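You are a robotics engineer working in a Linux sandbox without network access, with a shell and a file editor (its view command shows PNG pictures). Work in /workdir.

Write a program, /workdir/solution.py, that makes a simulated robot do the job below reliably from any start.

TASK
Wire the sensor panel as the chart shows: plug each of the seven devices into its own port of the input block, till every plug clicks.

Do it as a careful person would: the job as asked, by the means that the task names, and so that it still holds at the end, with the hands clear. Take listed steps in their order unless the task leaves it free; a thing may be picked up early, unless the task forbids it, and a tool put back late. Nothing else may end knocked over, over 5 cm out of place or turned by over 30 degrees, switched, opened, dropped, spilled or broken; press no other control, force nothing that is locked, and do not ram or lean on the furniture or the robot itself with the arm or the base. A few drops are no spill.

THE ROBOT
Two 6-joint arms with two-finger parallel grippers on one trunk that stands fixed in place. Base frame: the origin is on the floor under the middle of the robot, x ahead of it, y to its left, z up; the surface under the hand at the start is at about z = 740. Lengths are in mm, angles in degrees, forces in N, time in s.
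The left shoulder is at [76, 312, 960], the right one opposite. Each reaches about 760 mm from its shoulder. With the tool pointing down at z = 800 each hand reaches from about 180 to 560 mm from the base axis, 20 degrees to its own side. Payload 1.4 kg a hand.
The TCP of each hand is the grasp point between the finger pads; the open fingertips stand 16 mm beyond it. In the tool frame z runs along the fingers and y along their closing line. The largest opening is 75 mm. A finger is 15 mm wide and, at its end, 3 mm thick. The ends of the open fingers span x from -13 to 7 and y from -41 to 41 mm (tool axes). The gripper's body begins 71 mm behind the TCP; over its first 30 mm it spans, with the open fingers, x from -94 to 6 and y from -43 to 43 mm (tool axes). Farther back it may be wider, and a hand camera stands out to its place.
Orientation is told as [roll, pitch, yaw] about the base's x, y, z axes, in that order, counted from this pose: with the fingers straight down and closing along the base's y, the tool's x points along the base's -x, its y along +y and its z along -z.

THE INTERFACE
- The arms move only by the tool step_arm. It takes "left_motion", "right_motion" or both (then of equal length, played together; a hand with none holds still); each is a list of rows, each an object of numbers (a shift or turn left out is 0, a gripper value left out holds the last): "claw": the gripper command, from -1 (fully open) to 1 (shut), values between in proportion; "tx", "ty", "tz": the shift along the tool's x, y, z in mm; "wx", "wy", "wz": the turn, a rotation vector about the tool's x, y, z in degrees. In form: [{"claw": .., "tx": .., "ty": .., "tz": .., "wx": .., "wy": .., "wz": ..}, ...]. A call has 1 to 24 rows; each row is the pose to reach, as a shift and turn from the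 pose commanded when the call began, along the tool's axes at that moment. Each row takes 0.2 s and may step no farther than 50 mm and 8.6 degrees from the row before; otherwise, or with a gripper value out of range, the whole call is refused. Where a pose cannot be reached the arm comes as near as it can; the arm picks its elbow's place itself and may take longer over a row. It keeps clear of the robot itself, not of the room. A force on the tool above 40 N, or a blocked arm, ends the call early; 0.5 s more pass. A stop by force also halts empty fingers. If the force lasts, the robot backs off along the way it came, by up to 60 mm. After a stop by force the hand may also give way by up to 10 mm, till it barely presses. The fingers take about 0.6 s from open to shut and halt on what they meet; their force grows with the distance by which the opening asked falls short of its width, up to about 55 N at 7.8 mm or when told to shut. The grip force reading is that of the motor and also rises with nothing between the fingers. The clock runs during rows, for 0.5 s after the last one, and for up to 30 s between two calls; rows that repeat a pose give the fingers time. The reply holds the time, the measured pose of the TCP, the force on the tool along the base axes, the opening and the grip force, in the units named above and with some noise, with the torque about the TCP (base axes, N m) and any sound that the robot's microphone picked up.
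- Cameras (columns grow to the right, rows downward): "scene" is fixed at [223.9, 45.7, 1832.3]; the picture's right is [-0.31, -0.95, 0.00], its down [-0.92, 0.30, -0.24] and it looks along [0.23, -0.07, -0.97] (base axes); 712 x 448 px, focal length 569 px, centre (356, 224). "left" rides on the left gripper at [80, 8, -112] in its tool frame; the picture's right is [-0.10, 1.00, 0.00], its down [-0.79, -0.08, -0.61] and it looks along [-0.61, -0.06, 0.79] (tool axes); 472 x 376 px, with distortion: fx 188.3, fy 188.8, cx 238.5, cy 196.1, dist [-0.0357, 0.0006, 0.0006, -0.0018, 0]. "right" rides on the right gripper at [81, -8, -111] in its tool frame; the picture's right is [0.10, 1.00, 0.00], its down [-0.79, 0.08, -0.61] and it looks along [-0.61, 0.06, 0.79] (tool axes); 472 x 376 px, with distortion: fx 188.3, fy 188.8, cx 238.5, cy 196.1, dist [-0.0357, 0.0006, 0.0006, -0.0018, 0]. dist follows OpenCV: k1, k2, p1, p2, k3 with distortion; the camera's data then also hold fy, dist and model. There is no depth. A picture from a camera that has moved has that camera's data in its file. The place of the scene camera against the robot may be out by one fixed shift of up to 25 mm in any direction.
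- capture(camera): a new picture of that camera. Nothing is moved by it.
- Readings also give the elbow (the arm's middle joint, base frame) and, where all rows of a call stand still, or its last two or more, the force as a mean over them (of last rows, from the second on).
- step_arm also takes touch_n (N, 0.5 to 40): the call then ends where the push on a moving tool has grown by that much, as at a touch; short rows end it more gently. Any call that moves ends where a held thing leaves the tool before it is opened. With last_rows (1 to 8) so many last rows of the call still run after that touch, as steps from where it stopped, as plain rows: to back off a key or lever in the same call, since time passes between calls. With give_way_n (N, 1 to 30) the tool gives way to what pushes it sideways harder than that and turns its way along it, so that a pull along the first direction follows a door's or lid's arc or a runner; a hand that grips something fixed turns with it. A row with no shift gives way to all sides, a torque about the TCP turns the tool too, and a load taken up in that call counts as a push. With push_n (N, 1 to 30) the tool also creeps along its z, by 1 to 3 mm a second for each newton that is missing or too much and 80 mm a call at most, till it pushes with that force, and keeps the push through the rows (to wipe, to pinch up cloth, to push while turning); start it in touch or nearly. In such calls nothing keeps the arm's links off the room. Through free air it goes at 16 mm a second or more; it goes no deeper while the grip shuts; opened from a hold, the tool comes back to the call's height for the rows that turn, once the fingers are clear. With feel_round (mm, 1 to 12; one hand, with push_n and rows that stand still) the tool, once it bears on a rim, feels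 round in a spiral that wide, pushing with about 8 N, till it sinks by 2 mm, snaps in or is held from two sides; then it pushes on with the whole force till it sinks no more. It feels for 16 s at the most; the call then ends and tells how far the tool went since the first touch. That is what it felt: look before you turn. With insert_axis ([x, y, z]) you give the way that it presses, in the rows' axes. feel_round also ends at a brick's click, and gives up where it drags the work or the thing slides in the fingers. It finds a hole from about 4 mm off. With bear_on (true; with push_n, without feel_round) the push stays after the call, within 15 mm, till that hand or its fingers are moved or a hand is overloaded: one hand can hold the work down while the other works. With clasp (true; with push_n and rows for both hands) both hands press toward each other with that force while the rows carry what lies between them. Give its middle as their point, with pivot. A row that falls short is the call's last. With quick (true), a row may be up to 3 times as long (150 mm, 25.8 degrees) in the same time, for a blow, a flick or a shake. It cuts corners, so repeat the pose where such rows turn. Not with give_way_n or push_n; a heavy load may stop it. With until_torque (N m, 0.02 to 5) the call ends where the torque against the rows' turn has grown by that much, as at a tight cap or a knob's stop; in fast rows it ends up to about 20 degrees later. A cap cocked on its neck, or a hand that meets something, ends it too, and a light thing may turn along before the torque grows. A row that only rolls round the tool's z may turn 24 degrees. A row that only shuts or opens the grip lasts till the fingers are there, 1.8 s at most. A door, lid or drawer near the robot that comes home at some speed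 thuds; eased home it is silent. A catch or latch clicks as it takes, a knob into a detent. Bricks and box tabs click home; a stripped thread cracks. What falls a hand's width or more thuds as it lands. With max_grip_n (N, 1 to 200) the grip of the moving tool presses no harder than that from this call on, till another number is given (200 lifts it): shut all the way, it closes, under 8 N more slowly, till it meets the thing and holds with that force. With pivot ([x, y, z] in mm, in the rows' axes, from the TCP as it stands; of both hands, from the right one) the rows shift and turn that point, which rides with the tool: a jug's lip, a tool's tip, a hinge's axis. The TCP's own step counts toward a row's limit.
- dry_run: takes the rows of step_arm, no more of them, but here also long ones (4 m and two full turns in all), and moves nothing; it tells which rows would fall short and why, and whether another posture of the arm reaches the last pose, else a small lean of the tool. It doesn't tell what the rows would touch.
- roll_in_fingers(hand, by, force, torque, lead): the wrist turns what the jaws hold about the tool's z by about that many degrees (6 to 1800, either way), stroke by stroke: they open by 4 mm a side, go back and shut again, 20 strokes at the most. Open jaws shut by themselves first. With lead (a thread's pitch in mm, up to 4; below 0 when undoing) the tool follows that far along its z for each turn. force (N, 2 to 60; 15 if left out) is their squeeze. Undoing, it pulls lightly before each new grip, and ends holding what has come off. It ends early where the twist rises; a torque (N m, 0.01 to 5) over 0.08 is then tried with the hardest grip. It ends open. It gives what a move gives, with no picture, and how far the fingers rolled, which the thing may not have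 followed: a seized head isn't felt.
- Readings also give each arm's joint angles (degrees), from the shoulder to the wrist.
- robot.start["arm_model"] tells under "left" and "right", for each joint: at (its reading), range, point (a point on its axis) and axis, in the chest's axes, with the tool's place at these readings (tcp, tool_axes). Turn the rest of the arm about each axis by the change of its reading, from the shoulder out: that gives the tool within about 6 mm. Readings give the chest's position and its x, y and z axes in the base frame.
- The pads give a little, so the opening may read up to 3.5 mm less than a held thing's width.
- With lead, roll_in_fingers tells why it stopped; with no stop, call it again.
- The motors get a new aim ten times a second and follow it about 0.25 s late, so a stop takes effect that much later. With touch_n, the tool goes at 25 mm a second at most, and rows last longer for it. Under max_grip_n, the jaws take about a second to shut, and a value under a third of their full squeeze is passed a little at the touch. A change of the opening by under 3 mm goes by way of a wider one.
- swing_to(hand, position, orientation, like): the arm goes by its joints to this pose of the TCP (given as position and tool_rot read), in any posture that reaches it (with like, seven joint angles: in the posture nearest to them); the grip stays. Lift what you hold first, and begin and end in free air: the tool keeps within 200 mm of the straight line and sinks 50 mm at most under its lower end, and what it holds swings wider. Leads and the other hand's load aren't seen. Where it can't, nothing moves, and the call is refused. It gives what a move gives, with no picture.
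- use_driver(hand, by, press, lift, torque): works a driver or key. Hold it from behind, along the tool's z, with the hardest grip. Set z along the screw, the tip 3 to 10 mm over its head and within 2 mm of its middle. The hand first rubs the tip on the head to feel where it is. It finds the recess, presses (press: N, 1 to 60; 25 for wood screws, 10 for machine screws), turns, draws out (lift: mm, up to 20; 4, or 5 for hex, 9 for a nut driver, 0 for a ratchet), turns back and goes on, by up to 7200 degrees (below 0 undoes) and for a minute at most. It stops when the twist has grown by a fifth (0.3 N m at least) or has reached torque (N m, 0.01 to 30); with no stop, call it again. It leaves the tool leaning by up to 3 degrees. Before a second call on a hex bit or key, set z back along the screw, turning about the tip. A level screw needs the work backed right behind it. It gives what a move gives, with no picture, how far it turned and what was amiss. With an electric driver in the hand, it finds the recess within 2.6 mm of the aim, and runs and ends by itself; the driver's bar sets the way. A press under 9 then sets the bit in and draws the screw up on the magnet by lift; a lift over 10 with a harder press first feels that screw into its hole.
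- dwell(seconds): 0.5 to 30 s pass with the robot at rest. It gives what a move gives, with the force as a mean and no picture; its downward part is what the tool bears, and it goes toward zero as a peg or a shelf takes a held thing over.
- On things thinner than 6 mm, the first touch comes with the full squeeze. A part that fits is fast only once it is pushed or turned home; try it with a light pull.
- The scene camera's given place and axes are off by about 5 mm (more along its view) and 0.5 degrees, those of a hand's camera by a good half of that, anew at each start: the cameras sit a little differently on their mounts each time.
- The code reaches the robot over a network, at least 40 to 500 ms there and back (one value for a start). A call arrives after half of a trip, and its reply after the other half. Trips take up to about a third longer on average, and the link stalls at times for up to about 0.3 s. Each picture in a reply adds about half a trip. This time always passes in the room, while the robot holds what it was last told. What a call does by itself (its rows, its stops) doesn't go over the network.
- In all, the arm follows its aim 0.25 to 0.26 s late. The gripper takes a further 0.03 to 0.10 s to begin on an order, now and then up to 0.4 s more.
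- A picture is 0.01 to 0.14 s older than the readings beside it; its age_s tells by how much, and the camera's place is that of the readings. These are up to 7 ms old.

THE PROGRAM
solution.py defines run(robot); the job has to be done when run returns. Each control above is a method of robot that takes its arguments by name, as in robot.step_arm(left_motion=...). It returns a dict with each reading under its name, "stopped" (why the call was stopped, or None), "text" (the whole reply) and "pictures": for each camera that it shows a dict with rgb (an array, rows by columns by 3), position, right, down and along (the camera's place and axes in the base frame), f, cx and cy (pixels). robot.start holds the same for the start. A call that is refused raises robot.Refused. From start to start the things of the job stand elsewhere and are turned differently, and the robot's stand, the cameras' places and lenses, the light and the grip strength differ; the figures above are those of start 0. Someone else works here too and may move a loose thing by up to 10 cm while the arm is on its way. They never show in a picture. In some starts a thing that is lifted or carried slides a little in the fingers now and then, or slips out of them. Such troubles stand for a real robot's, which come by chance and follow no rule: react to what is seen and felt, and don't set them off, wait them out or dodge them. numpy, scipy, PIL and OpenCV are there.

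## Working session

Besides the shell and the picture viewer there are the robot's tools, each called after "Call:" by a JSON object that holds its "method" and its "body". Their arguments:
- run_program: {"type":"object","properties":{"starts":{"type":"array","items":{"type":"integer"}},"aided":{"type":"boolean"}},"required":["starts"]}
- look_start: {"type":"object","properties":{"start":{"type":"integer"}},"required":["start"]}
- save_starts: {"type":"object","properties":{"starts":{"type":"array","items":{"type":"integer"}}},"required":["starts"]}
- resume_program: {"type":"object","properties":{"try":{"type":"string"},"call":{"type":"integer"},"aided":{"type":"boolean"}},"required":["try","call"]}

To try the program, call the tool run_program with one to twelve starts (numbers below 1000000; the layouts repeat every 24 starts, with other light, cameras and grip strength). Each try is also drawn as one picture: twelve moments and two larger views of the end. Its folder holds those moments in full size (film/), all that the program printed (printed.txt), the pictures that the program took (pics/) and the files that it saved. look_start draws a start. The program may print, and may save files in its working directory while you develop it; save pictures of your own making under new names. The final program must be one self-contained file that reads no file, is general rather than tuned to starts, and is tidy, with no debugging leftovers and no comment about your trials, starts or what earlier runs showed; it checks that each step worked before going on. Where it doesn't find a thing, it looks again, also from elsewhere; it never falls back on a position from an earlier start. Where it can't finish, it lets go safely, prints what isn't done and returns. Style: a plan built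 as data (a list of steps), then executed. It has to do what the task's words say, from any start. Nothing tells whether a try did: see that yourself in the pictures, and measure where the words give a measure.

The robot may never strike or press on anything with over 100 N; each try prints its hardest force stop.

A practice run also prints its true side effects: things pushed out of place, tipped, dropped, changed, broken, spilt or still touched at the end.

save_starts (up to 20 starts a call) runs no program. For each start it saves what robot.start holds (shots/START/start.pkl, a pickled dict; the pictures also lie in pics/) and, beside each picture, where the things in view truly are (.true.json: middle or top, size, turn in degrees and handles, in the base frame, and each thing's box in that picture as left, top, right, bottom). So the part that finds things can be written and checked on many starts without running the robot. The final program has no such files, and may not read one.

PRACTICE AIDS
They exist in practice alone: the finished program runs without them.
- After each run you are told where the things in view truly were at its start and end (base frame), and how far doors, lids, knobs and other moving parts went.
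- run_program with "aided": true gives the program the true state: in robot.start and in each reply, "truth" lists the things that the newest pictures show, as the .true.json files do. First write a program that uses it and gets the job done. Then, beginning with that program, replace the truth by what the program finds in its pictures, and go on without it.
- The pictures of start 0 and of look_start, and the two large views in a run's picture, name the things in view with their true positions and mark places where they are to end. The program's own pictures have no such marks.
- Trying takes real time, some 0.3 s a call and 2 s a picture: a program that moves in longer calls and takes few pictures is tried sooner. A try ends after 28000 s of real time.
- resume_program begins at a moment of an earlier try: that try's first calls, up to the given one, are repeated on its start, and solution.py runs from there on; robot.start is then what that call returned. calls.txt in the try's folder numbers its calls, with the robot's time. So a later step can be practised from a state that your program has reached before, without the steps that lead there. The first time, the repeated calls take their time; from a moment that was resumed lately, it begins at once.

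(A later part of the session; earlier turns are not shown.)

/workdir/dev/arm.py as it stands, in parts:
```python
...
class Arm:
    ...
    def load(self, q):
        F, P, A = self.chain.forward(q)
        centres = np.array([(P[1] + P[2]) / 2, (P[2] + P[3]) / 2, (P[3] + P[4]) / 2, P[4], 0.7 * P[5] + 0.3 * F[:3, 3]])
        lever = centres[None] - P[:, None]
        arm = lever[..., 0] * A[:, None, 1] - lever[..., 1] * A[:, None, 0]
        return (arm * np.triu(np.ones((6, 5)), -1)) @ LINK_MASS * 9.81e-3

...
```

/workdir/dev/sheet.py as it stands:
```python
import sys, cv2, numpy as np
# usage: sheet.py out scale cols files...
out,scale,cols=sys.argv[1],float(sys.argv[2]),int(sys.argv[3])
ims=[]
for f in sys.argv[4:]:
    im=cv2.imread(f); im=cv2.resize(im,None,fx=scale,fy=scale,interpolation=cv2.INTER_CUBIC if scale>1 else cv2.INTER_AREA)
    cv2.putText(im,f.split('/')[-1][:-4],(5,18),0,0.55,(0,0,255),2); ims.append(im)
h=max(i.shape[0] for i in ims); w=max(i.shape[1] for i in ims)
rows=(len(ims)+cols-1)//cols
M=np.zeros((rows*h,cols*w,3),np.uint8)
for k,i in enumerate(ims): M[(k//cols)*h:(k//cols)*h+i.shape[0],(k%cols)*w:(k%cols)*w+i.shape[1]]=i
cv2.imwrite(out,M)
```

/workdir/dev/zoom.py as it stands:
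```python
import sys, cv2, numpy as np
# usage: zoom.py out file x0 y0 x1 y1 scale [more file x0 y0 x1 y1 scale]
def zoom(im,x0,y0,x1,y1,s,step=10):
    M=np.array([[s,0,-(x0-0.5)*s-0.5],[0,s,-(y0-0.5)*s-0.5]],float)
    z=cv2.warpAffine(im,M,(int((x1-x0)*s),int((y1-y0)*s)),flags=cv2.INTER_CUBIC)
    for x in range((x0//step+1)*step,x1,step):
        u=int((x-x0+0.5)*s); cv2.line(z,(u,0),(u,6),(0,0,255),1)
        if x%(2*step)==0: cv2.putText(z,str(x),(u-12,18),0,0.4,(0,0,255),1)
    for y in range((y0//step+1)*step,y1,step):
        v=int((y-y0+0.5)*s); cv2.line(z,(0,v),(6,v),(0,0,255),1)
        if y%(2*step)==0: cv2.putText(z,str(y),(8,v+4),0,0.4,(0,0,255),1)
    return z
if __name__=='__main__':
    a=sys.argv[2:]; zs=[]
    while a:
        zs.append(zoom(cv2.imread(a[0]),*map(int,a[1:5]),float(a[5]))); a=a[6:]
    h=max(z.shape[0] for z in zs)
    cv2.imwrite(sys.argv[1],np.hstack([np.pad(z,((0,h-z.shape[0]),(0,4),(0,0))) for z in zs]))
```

Call:
{"method": "run_program", "body": {"starts": [0,1,3,4,5,13,14,21]}}

```text
start 0: the program ran to its end; ended at 60 s after 40 calls; force stops 0; side effects: none; picture: runs/009_start0/film.png
truly, at the start (base frame, mm): green lead middle [553.0, 335.0, 745.0]; green plug middle [620.0, 264.0, 748.0], turned 32.0 degrees; green plug middle [583.0, 245.0, 748.0], turned 35.0 degrees; yellow lead middle [538.0, 366.0, 743.0]; yellow plug middle [521.0, 271.0, 748.0], turned -25.0 degrees; yellow plug middle [481.0, 288.0, 748.0], turned -20.0 degrees; yellow lead middle [357.0, 300.0, 743.0]; yellow plug middle [360.0, 204.0, 748.0], turned -9.0 degrees; yellow plug middle [319.0, 212.0, 748.0], turned -9.0 degrees; yellow lead middle [308.0, 400.0, 743.0]; yellow plug middle [344.0, 311.0, 748.0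], turned 9.0 degrees; yellow plug middle [302.0, 304.0, 748.0], turned 12.0 degrees; black lead middle [589.0, -269.0, 743.0]; black plug middle [599.0, -173.0, 748.0], turned 9.0 degrees; black plug middle [557.0, -178.0, 748.0], turned 9.0 degrees; yellow lead middle [491.0, -307.0, 743.0]
truly, at the end (base frame, mm): green lead middle [553.0, 335.0, 745.0]; green plug middle [620.0, 264.0, 748.0], turned 32.0 degrees; green plug middle [583.0, 245.0, 748.0], turned 35.0 degrees; yellow lead middle [538.0, 366.0, 743.0]; yellow plug middle [521.0, 271.0, 748.0], turned -25.0 degrees; yellow plug middle [481.0, 288.0, 748.0], turned -20.0 degrees; yellow lead middle [357.0, 300.0, 743.0]; yellow plug middle [360.0, 204.0, 748.0], turned -9.0 degrees; yellow plug middle [319.0, 212.0, 748.0], turned -9.0 degrees; yellow lead middle [308.0, 400.0, 743.0]; yellow plug middle [344.0, 311.0, 748.0], turned 9.0 degrees; yellow plug middle [302.0, 304.0, 748.0], turned 12.0 degrees; black lead middle [589.0, -269.0, 743.0]; black plug middle [599.0, -173.0, 748.0], turned 9.0 degrees; black plug middle [557.0, -178.0, 748.0], turned 9.0 degrees; yellow lead middle [491.0, -307.0, 743.0]

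start 1: the program ran to its end; ended at 67 s after 40 calls; force stops 0; side effects: none; picture: runs/009_start1/film.png
truly, at the start (base frame, mm): green lead middle [622.0, 382.0, 748.0]; green plug middle [630.0, 297.0, 748.0], turned -158.0 degrees; green plug middle [605.0, 287.0, 748.0], turned 160.0 degrees; yellow lead middle [504.0, 354.0, 743.0]; yellow plug middle [514.0, 257.0, 748.0], turned -1.0 degrees; yellow plug middle [473.0, 264.0, 748.0], turned -6.0 degrees; yellow lead middle [303.0, 200.0, 760.0]; yellow plug middle [343.0, 131.0, 748.0], turned 20.0 degrees; yellow plug middle [303.0, 119.0, 748.0], turned 20.0 degrees; yellow lead middle [358.0, 319.0, 743.0]; yellow plug middle [367.0, 223.0, 748.0], turned -5.0 degrees; yellow plug middle [325.0, 228.0, 748.0], turned -5.0 degrees; black lead middle [590.0, -404.0, 743.0]; black plug middle [608.0, -309.0, 748.0], turned 4.0 degrees; black plug middle [566.0, -310.0, 748.0], turned 4.0 degrees; yellow lead middle [488.0, -337.0, 743.0]
truly, at the end (base frame, mm): green lead middle [622.0, 382.0, 748.0]; green plug middle [630.0, 297.0, 748.0], turned -158.0 degrees; green plug middle [605.0, 287.0, 748.0], turned 160.0 degrees; yellow lead middle [504.0, 354.0, 743.0]; yellow plug middle [514.0, 257.0, 748.0], turned -1.0 degrees; yellow plug middle [473.0, 264.0, 748.0], turned -6.0 degrees; yellow lead middle [303.0, 200.0, 760.0]; yellow plug middle [343.0, 131.0, 748.0], turned 20.0 degrees; yellow plug middle [303.0, 119.0, 748.0], turned 20.0 degrees; yellow lead middle [358.0, 319.0, 743.0]; yellow plug middle [367.0, 223.0, 748.0], turned -5.0 degrees; yellow plug middle [325.0, 228.0, 748.0], turned -5.0 degrees; black lead middle [590.0, -404.0, 743.0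]; black plug middle [608.0, -309.0, 748.0], turned 4.0 degrees; black plug middle [566.0, -310.0, 748.0], turned 4.0 degrees; yellow lead middle [488.0, -337.0, 743.0]

start 3: the program ran to its end; ended at 60 s after 40 calls; force stops 0; side effects: none; picture: runs/009_start3/film.png
truly, at the start (base frame, mm): green lead middle [605.0, 287.0, 743.0]; green plug middle [603.0, 190.0, 748.0], turned -12.0 degrees; green plug middle [562.0, 201.0, 748.0], turned -12.0 degrees; yellow lead middle [487.0, 368.0, 743.0]; yellow plug middle [522.0, 278.0, 748.0], turned 11.0 degrees; yellow plug middle [481.0, 271.0, 748.0], turned 11.0 degrees; yellow lead middle [362.0, 233.0, 743.0]; yellow plug middle [359.0, 151.0, 748.0], turned 9.0 degrees; yellow plug middle [318.0, 145.0, 748.0], turned 10.0 degrees; yellow lead middle [312.0, 374.0, 743.0]; yellow plug middle [353.0, 286.0, 748.0], turned 14.0 degrees; yellow plug middle [312.0, 277.0, 748.0], turned 14.0 degrees; black lead middle [617.0, -352.0, 743.0]; black plug middle [617.0, -256.0, 748.0], turned 15.0 degrees; black plug middle [576.0, -265.0, 748.0], turned 15.0 degrees; yellow lead middle [491.0, -357.0, 743.0]
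truly, at the end (base frame, mm): green lead middle [605.0, 287.0, 743.0]; green plug middle [603.0, 190.0, 748.0], turned -12.0 degrees; green plug middle [562.0, 201.0, 748.0], turned -12.0 degrees; yellow lead middle [487.0, 368.0, 743.0]; yellow plug middle [522.0, 278.0, 748.0], turned 11.0 degrees; yellow plug middle [481.0, 271.0, 748.0], turned 11.0 degrees; yellow lead middle [362.0, 233.0, 743.0]; yellow plug middle [359.0, 151.0, 748.0], turned 9.0 degrees; yellow plug middle [318.0, 145.0, 748.0], turned 10.0 degrees; yellow lead middle [312.0, 374.0, 743.0]; yellow plug middle [353.0, 286.0, 748.0], turned 14.0 degrees; yellow plug middle [312.0, 277.0, 748.0], turned 14.0 degrees; black lead middle [617.0, -352.0, 743.0]; black plug middle [617.0, -256.0, 748.0], turned 15.0 degrees; black plug middle [576.0, -265.0, 748.0], turned 15.0 degrees; yellow lead middle [491.0, -357.0, 743.0]

start 4: the program ran to its end; ended at 66 s after 40 calls; force stops 0; side effects: none; picture: runs/009_start4/film.png
truly, at the start (base frame, mm): green lead middle [522.0, 220.0, 743.0]; green plug middle [575.0, 139.0, 748.0], turned 23.0 degrees; green plug middle [535.0, 124.0, 748.0], turned 23.0 degrees; yellow lead middle [450.0, 239.0, 743.0]; yellow plug middle [477.0, 147.0, 748.0], turned 6.0 degrees; yellow plug middle [435.0, 144.0, 748.0], turned 6.0 degrees; yellow lead middle [360.0, 206.0, 743.0]; yellow plug middle [380.0, 111.0, 748.0], turned 1.0 degrees; yellow plug middle [338.0, 112.0, 748.0], turned 1.0 degrees; yellow lead middle [253.0, 223.0, 743.0]; yellow plug middle [271.0, 128.0, 748.0], turned 0.0 degrees; yellow plug middle [229.0, 129.0, 748.0], turned 0.0 degrees; black lead middle [575.0, -422.0, 743.0]; black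 plug middle [550.0, -329.0, 748.0], turned 30.0 degrees; black plug middle [513.0, -348.0, 748.0], turned 30.0 degrees; yellow lead middle [441.0, -457.0, 743.0]
truly, at the end (base frame, mm): green lead middle [522.0, 220.0, 743.0]; green plug middle [575.0, 139.0, 748.0], turned 23.0 degrees; green plug middle [535.0, 124.0, 748.0], turned 23.0 degrees; yellow lead middle [450.0, 239.0, 743.0]; yellow plug middle [477.0, 147.0, 748.0], turned 6.0 degrees; yellow plug middle [435.0, 144.0, 748.0], turned 6.0 degrees; yellow lead middle [360.0, 206.0, 743.0]; yellow plug middle [380.0, 111.0, 748.0], turned 1.0 degrees; yellow plug middle [338.0, 112.0, 748.0], turned 1.0 degrees; yellow lead middle [253.0, 223.0, 743.0]; yellow plug middle [271.0, 128.0, 748.0], turned 0.0 degrees; yellow plug middle [229.0, 129.0, 748.0], turned 0.0 degrees; black lead middle [575.0, -422.0, 743.0]; black plug middle [550.0, -329.0, 748.0], turned 30.0 degrees; black plug middle [513.0, -348.0, 748.0], turned 30.0 degrees; yellow lead middle [441.0, -457.0, 743.0]

start 5: the program ran to its end; ended at 61 s after 40 calls; force stops 0; side effects: none; picture: runs/009_start5/film.png
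truly, at the start (base frame, mm): green lead middle [621.0, 361.0, 743.0]; green plug middle [631.0, 265.0, 748.0], turned -4.0 degrees; green plug middle [590.0, 269.0, 748.0], turned -4.0 degrees; yellow lead middle [476.0, 293.0, 743.0]; yellow plug middle [514.0, 204.0, 748.0], turned 13.0 degrees; yellow plug middle [473.0, 197.0, 748.0], turned 13.0 degrees; yellow lead middle [407.0, 327.0, 743.0]; yellow plug middle [428.0, 233.0, 748.0], turned 2.0 degrees; yellow plug middle [386.0, 233.0, 748.0], turned 2.0 degrees; yellow lead middle [345.0, 191.0, 743.0]; yellow plug middle [352.0, 95.0, 748.0], turned -6.0 degrees; yellow plug middle [310.0, 101.0, 748.0], turned -6.0 degrees; black lead middle [543.0, -357.0, 744.0]; black plug middle [610.0, -290.0, 748.0], turned -31.0 degrees; black plug middle [576.0, -265.0, 748.0], turned -29.0 degrees; yellow lead middle [490.0, -357.0, 745.0]
truly, at the end (base frame, mm): green lead middle [621.0, 361.0, 743.0]; green plug middle [631.0, 265.0, 748.0], turned -4.0 degrees; green plug middle [590.0, 269.0, 748.0], turned -4.0 degrees; yellow lead middle [476.0, 293.0, 743.0]; yellow plug middle [514.0, 204.0, 748.0], turned 13.0 degrees; yellow plug middle [473.0, 197.0, 748.0], turned 13.0 degrees; yellow lead middle [407.0, 327.0, 743.0]; yellow plug middle [428.0, 233.0, 748.0], turned 2.0 degrees; yellow plug middle [386.0, 233.0, 748.0], turned 2.0 degrees; yellow lead middle [345.0, 191.0, 743.0]; yellow plug middle [352.0, 95.0, 748.0], turned -6.0 degrees; yellow plug middle [310.0, 101.0, 748.0], turned -6.0 degrees; black lead middle [543.0, -357.0, 744.0]; black plug middle [610.0, -290.0, 748.0], turned -31.0 degrees; black plug middle [576.0, -265.0, 748.0], turned -29.0 degrees; yellow lead middle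 [490.0, -357.0, 745.0]

start 13: the program ran to its end; ended at 68 s after 40 calls; force stops 0; side effects: none; picture: runs/009_start13/film.png
truly, at the start (base frame, mm): green lead middle [606.0, 382.0, 743.0]; green plug middle [632.0, 289.0, 748.0], turned 5.0 degrees; green plug middle [590.0, 287.0, 748.0], turned 5.0 degrees; yellow lead middle [487.0, 424.0, 743.0]; yellow plug middle [517.0, 332.0, 748.0], turned 8.0 degrees; yellow plug middle [475.0, 328.0, 748.0], turned 8.0 degrees; yellow lead middle [336.0, 292.0, 743.0]; yellow plug middle [354.0, 197.0, 748.0], turned 1.0 degrees; yellow plug middle [312.0, 199.0, 748.0], turned 1.0 degrees; yellow lead middle [355.0, 368.0, 744.0]; yellow plug middle [369.0, 272.0, 748.0], turned -1.0 degrees; yellow plug middle [327.0, 276.0, 748.0], turned -7.0 degrees; black lead middle [637.0, -302.0, 743.0]; black plug middle [666.0, -210.0, 748.0], turned -3.0 degrees; black plug middle [624.0, -206.0, 748.0], turned -3.0 degrees; yellow lead middle [491.0, -297.0, 743.0]
truly, at the end (base frame, mm): green lead middle [606.0, 382.0, 743.0]; green plug middle [632.0, 289.0, 748.0], turned 5.0 degrees; green plug middle [590.0, 287.0, 748.0], turned 5.0 degrees; yellow lead middle [487.0, 424.0, 743.0]; yellow plug middle [517.0, 332.0, 748.0], turned 8.0 degrees; yellow plug middle [475.0, 328.0, 748.0], turned 8.0 degrees; yellow lead middle [336.0, 292.0, 743.0]; yellow plug middle [354.0, 197.0, 748.0], turned 1.0 degrees; yellow plug middle [312.0, 199.0, 748.0], turned 1.0 degrees; yellow lead middle [355.0, 368.0, 744.0]; yellow plug middle [369.0, 272.0, 748.0], turned -1.0 degrees; yellow plug middle [327.0, 276.0, 748.0], turned -7.0 degrees; black lead middle [637.0, -302.0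, 743.0]; black plug middle [666.0, -210.0, 748.0], turned -3.0 degrees; black plug middle [624.0, -206.0, 748.0], turned -3.0 degrees; yellow lead middle [491.0, -297.0, 743.0]

start 14: the program ran to its end; ended at 62 s after 40 calls; force stops 0; side effects: none; picture: runs/009_start14/film.png
truly, at the start (base frame, mm): green lead middle [611.0, 292.0, 743.0]; green plug middle [631.0, 198.0, 748.0], turned 1.0 degrees; green plug middle [589.0, 199.0, 748.0], turned 1.0 degrees; yellow lead middle [488.0, 345.0, 743.0]; yellow plug middle [513.0, 251.0, 748.0], turned 4.0 degrees; yellow plug middle [471.0, 250.0, 748.0], turned 4.0 degrees; yellow lead middle [361.0, 233.0, 743.0]; yellow plug middle [336.0, 146.0, 748.0], turned -15.0 degrees; yellow plug middle [296.0, 158.0, 748.0], turned -15.0 degrees; yellow lead middle [277.0, 337.0, 743.0]; yellow plug middle [331.0, 257.0, 748.0], turned 23.0 degrees; yellow plug middle [291.0, 242.0, 748.0], turned 23.0 degrees; black lead middle [682.0, -349.0, 743.0]; black plug middle [679.0, -253.0, 748.0], turned 16.0 degrees; black plug middle [638.0, -263.0, 748.0], turned 16.0 degrees; yellow lead middle [491.0, -357.0, 743.0]
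truly, at the end (base frame, mm): green lead middle [611.0, 292.0, 743.0]; green plug middle [631.0, 198.0, 748.0], turned 1.0 degrees; green plug middle [589.0, 199.0, 748.0], turned 1.0 degrees; yellow lead middle [488.0, 345.0, 743.0]; yellow plug middle [513.0, 251.0, 748.0], turned 4.0 degrees; yellow plug middle [471.0, 250.0, 748.0], turned 4.0 degrees; yellow lead middle [361.0, 233.0, 743.0]; yellow plug middle [336.0, 146.0, 748.0], turned -15.0 degrees; yellow plug middle [296.0, 158.0, 748.0], turned -15.0 degrees; yellow lead middle [277.0, 337.0, 743.0]; yellow plug middle [331.0, 257.0, 748.0], turned 23.0 degrees; yellow plug middle [291.0, 242.0, 748.0], turned 23.0 degrees; black lead middle [682.0, -349.0, 743.0]; black plug middle [679.0, -253.0, 748.0], turned 16.0 degrees; black plug middle [638.0, -263.0, 748.0], turned 16.0 degrees; yellow lead middle [491.0, -357.0, 743.0]

start 21: the program ran to its end; ended at 62 s after 40 calls; force stops 0; side effects: none; picture: runs/009_start21/film.png
truly, at the start (base frame, mm): green lead middle [593.0, 353.0, 743.0]; green plug middle [616.0, 260.0, 748.0], turned 4.0 degrees; green plug middle [574.0, 258.0, 748.0], turned 4.0 degrees; yellow lead middle [514.0, 355.0, 743.0]; yellow plug middle [525.0, 259.0, 748.0], turned -4.0 degrees; yellow plug middle [483.0, 264.0, 748.0], turned -4.0 degrees; yellow lead middle [376.0, 315.0, 743.0]; yellow plug middle [431.0, 236.0, 748.0], turned 24.0 degrees; yellow plug middle [392.0, 220.0, 748.0], turned 24.0 degrees; yellow lead middle [302.0, 353.0, 743.0]; yellow plug middle [327.0, 260.0, 748.0], turned 5.0 degrees; yellow plug middle [286.0, 258.0, 748.0], turned 5.0 degrees; black lead middle [596.0, -388.0, 743.0]; black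 plug middle [624.0, -296.0, 748.0], turned -2.0 degrees; black plug middle [582.0, -293.0, 748.0], turned -2.0 degrees; yellow lead middle [491.0, -357.0, 743.0]
truly, at the end (base frame, mm): green lead middle [593.0, 353.0, 743.0]; green plug middle [616.0, 260.0, 748.0], turned 4.0 degrees; green plug middle [574.0, 258.0, 748.0], turned 4.0 degrees; yellow lead middle [514.0, 355.0, 743.0]; yellow plug middle [525.0, 259.0, 748.0], turned -4.0 degrees; yellow plug middle [483.0, 264.0, 748.0], turned -4.0 degrees; yellow lead middle [376.0, 315.0, 743.0]; yellow plug middle [431.0, 236.0, 748.0], turned 24.0 degrees; yellow plug middle [392.0, 220.0, 748.0], turned 24.0 degrees; yellow lead middle [302.0, 353.0, 743.0]; yellow plug middle [327.0, 260.0, 748.0], turned 5.0 degrees; yellow plug middle [286.0, 258.0, 748.0], turned 5.0 degrees; black lead middle [596.0, -388.0, 743.0]; black plug middle [624.0, -296.0, 748.0], turned -2.0 degrees; black plug middle [582.0, -293.0, 748.0], turned -2.0 degrees; yellow lead middle [491.0, -357.0, 743.0]
```

```bash
cd /workdir; grep -h miss runs/009_start*/trace.txt | sort | uniq -c | head -5; python dev/sheet.py tmp/a.png 0.7 6 $(ls runs/009_start1/pics/*.png | grep -v 000_)
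```

```text
(no output)
```

View /workdir/tmp/a.png

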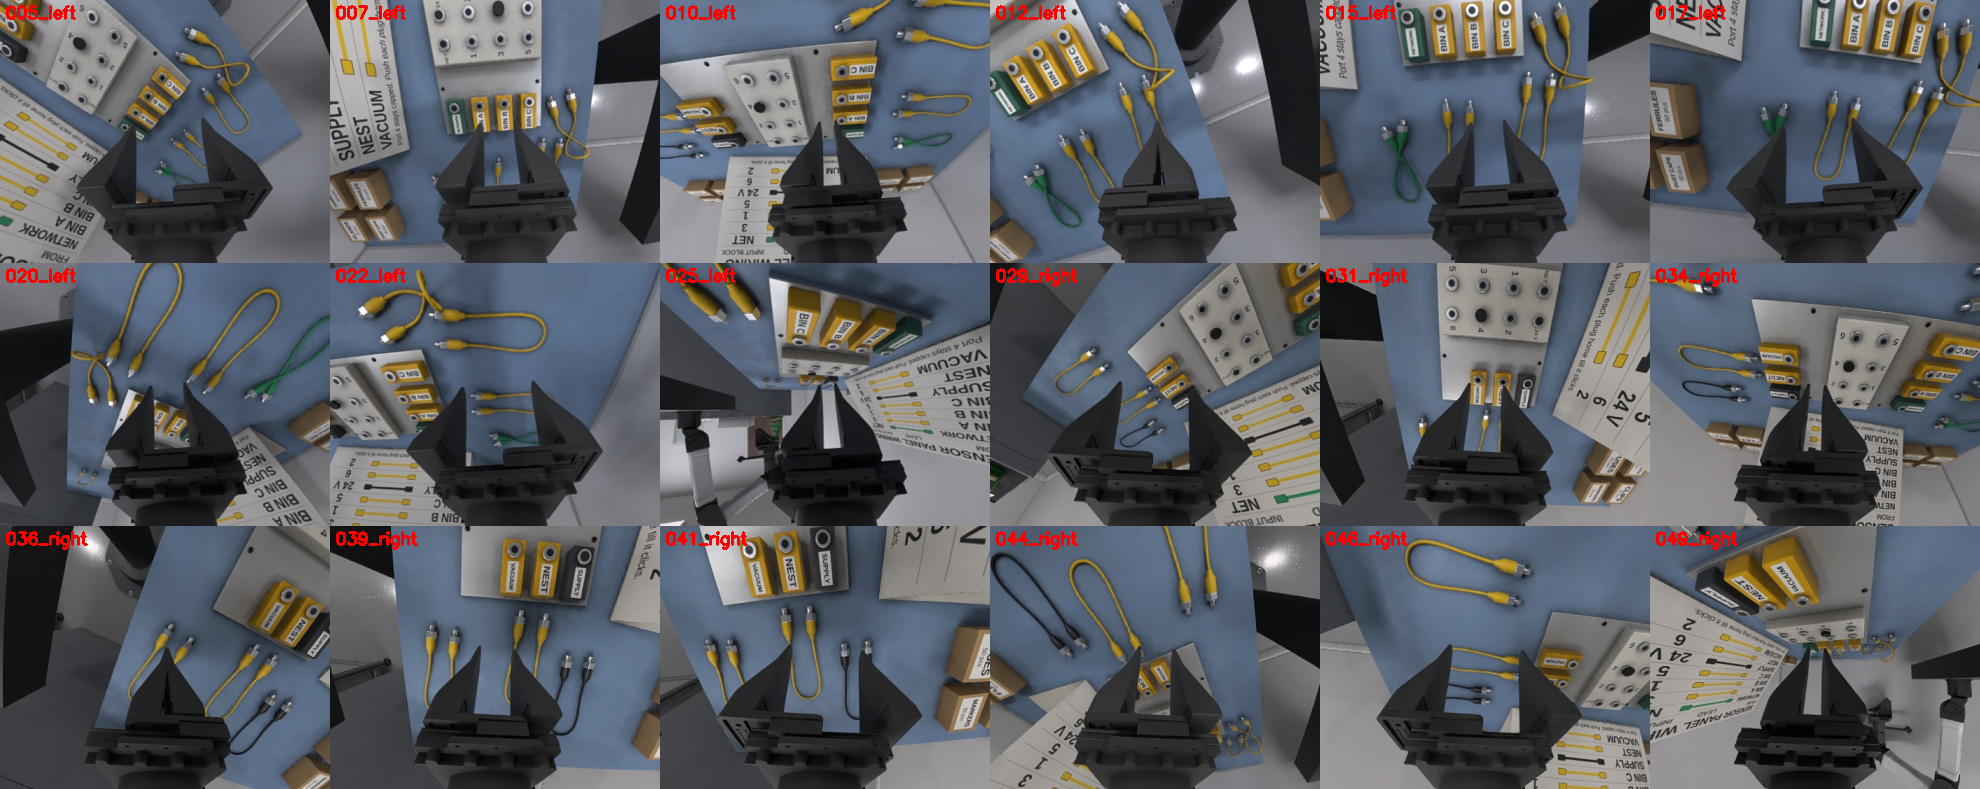

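```bash
cd /workdir; cat > dev/data.py <<'E'
import pickle,glob,numpy as np
def pictures(run):
    start,log=pickle.load(open(f'/workdir/runs/{run}/log.pkl','rb'))
    out=[]
    for e in log:
        if e[0]=='capture' and e[1]['camera']!='scene':
            side=e[1]['camera']; out.append((side,e[2]['pictures'][side],e[2]))
    return start,out
RUNS=['009_start%d'%i for i in (0,1,3,4,5,13,14,21)]
E
python - <<'E'
import sys; sys.path.insert(0,'dev')
from data import *; import cv2
from zoom import zoom
acc={}
for r in RUNS:
    st,ps=pictures(r)
    print(r,[ (round(p['f'],1),round(p['cx'],1),round(p['cy'],1),p['rgb'].shape,np.round(p['dist'],3).tolist()) for s,p,_ in ps[::9]], [k for k in ps[0][2] if 'gap' in k])
    for s,p,rep in ps:
        g=rep[s+'_finger_gap']; g=min([0,14,34,75],key=lambda v:abs(v-g))
        rgb=p['rgb'].astype(float); 
        acc.setdefault((s,g),[]).append((rgb.max(2)<95)&(rgb.max(2)-rgb.min(2)<18))
ims=[]
for s in ('left','right'):
    row=[]
    for g in (0,34,75):
        m=(np.mean(acc[s,g],0)*255).astype(np.uint8)
        row.append(zoom(cv2.cvtColor(m,cv2.COLOR_GRAY2BGR),60,140,420,376,1.6,20))
    ims.append(np.hstack(row))
cv2.imwrite('tmp/a.png',np.vstack(ims))
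E
```

```text
009_start0 [(188.3, 238.5, 196.1, (376, 472, 3), [-0.036, 0.001, 0.001, -0.002, 0.0]), (188.3, 238.5, 196.1, (376, 472, 3), [-0.036, 0.001, 0.001, -0.002, 0.0])] []Traceback (most recent call last):
  File "<stdin>", line 9, in <module>
KeyError: 'left_finger_gap'
```

View /workdir/tmp/a.png

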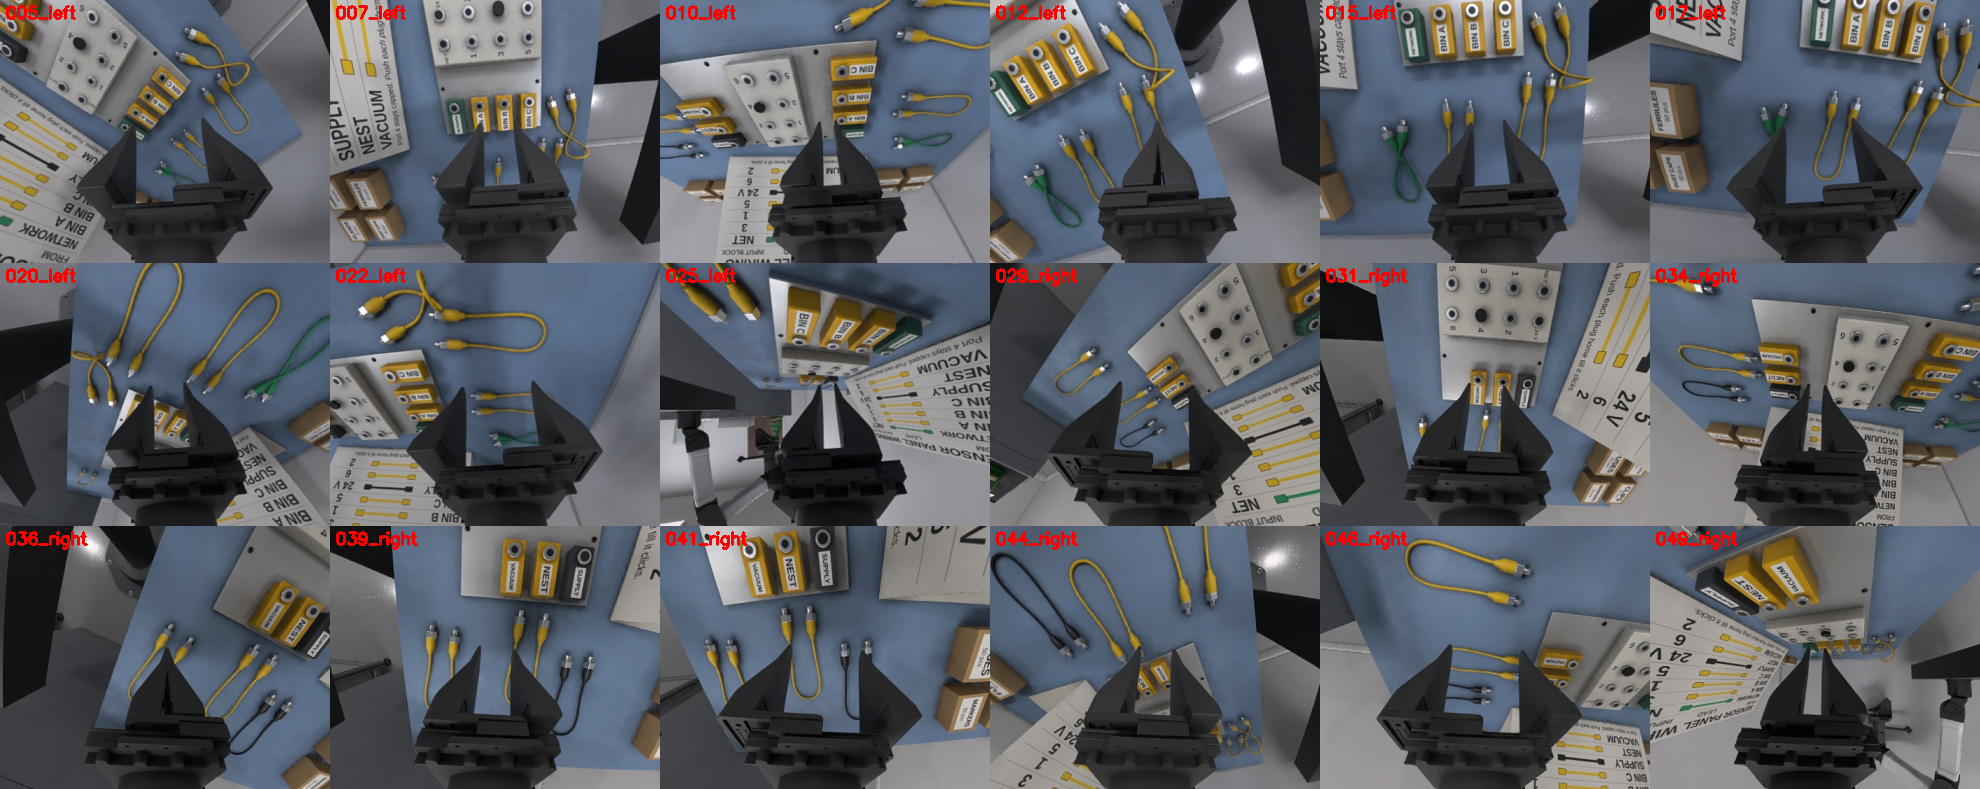

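```bash
cd /workdir; cat > dev/data.py <<'E'
import pickle,glob,numpy as np
def pictures(run):
    start,log=pickle.load(open(f'/workdir/runs/{run}/log.pkl','rb'))
    out=[]; last=dict(start)
    for e in log:
        last.update(e[2])
        if e[0]=='capture' and e[1]['camera']!='scene':
            side=e[1]['camera']; out.append((side,e[2]['pictures'][side],dict(last)))
    return start,out
RUNS=['009_start%d'%i for i in (0,1,3,4,5,13,14,21)]
E
python - <<'E'
import sys; sys.path.insert(0,'dev')
from data import *; import cv2
from zoom import zoom
acc={}
for r in RUNS:
    st,ps=pictures(r)
    print(r,[ (round(p['f'],1),round(p['cx'],1),round(p['cy'],1)) for s,p,_ in ps[::9]])
    for s,p,rep in ps:
        g=rep[s+'_finger_gap']; g=min([0,14,34,75],key=lambda v:abs(v-g))
        rgb=p['rgb'].astype(float); 
        acc.setdefault((s,g),[]).append((rgb.max(2)<95)&(rgb.max(2)-rgb.min(2)<18))
ims=[]
for s in ('left','right'):
    row=[]
    for g in (0,34,75):
        m=(np.mean(acc[s,g],0)*255).astype(np.uint8)
        row.append(zoom(cv2.cvtColor(m,cv2.COLOR_GRAY2BGR),60,140,420,376,1.6,20))
    ims.append(np.hstack(row))
cv2.imwrite('tmp/c.png',np.vstack(ims))
E
```

```text
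009_start0 [(188.3, 238.5, 196.1), (188.3, 238.5, 196.1)]
009_start1 [(188.3, 238.5, 196.1), (188.3, 238.5, 196.1)]
009_start3 [(188.3, 238.5, 196.1), (188.3, 238.5, 196.1)]
009_start4 [(188.3, 238.5, 196.1), (188.3, 238.5, 196.1)]
009_start5 [(188.3, 238.5, 196.1), (188.3, 238.5, 196.1)]
009_start13 [(188.3, 238.5, 196.1), (188.3, 238.5, 196.1)]
009_start14 [(188.3, 238.5, 196.1), (188.3, 238.5, 196.1)]
009_start21 [(188.3, 238.5, 196.1), (188.3, 238.5, 196.1)]
```

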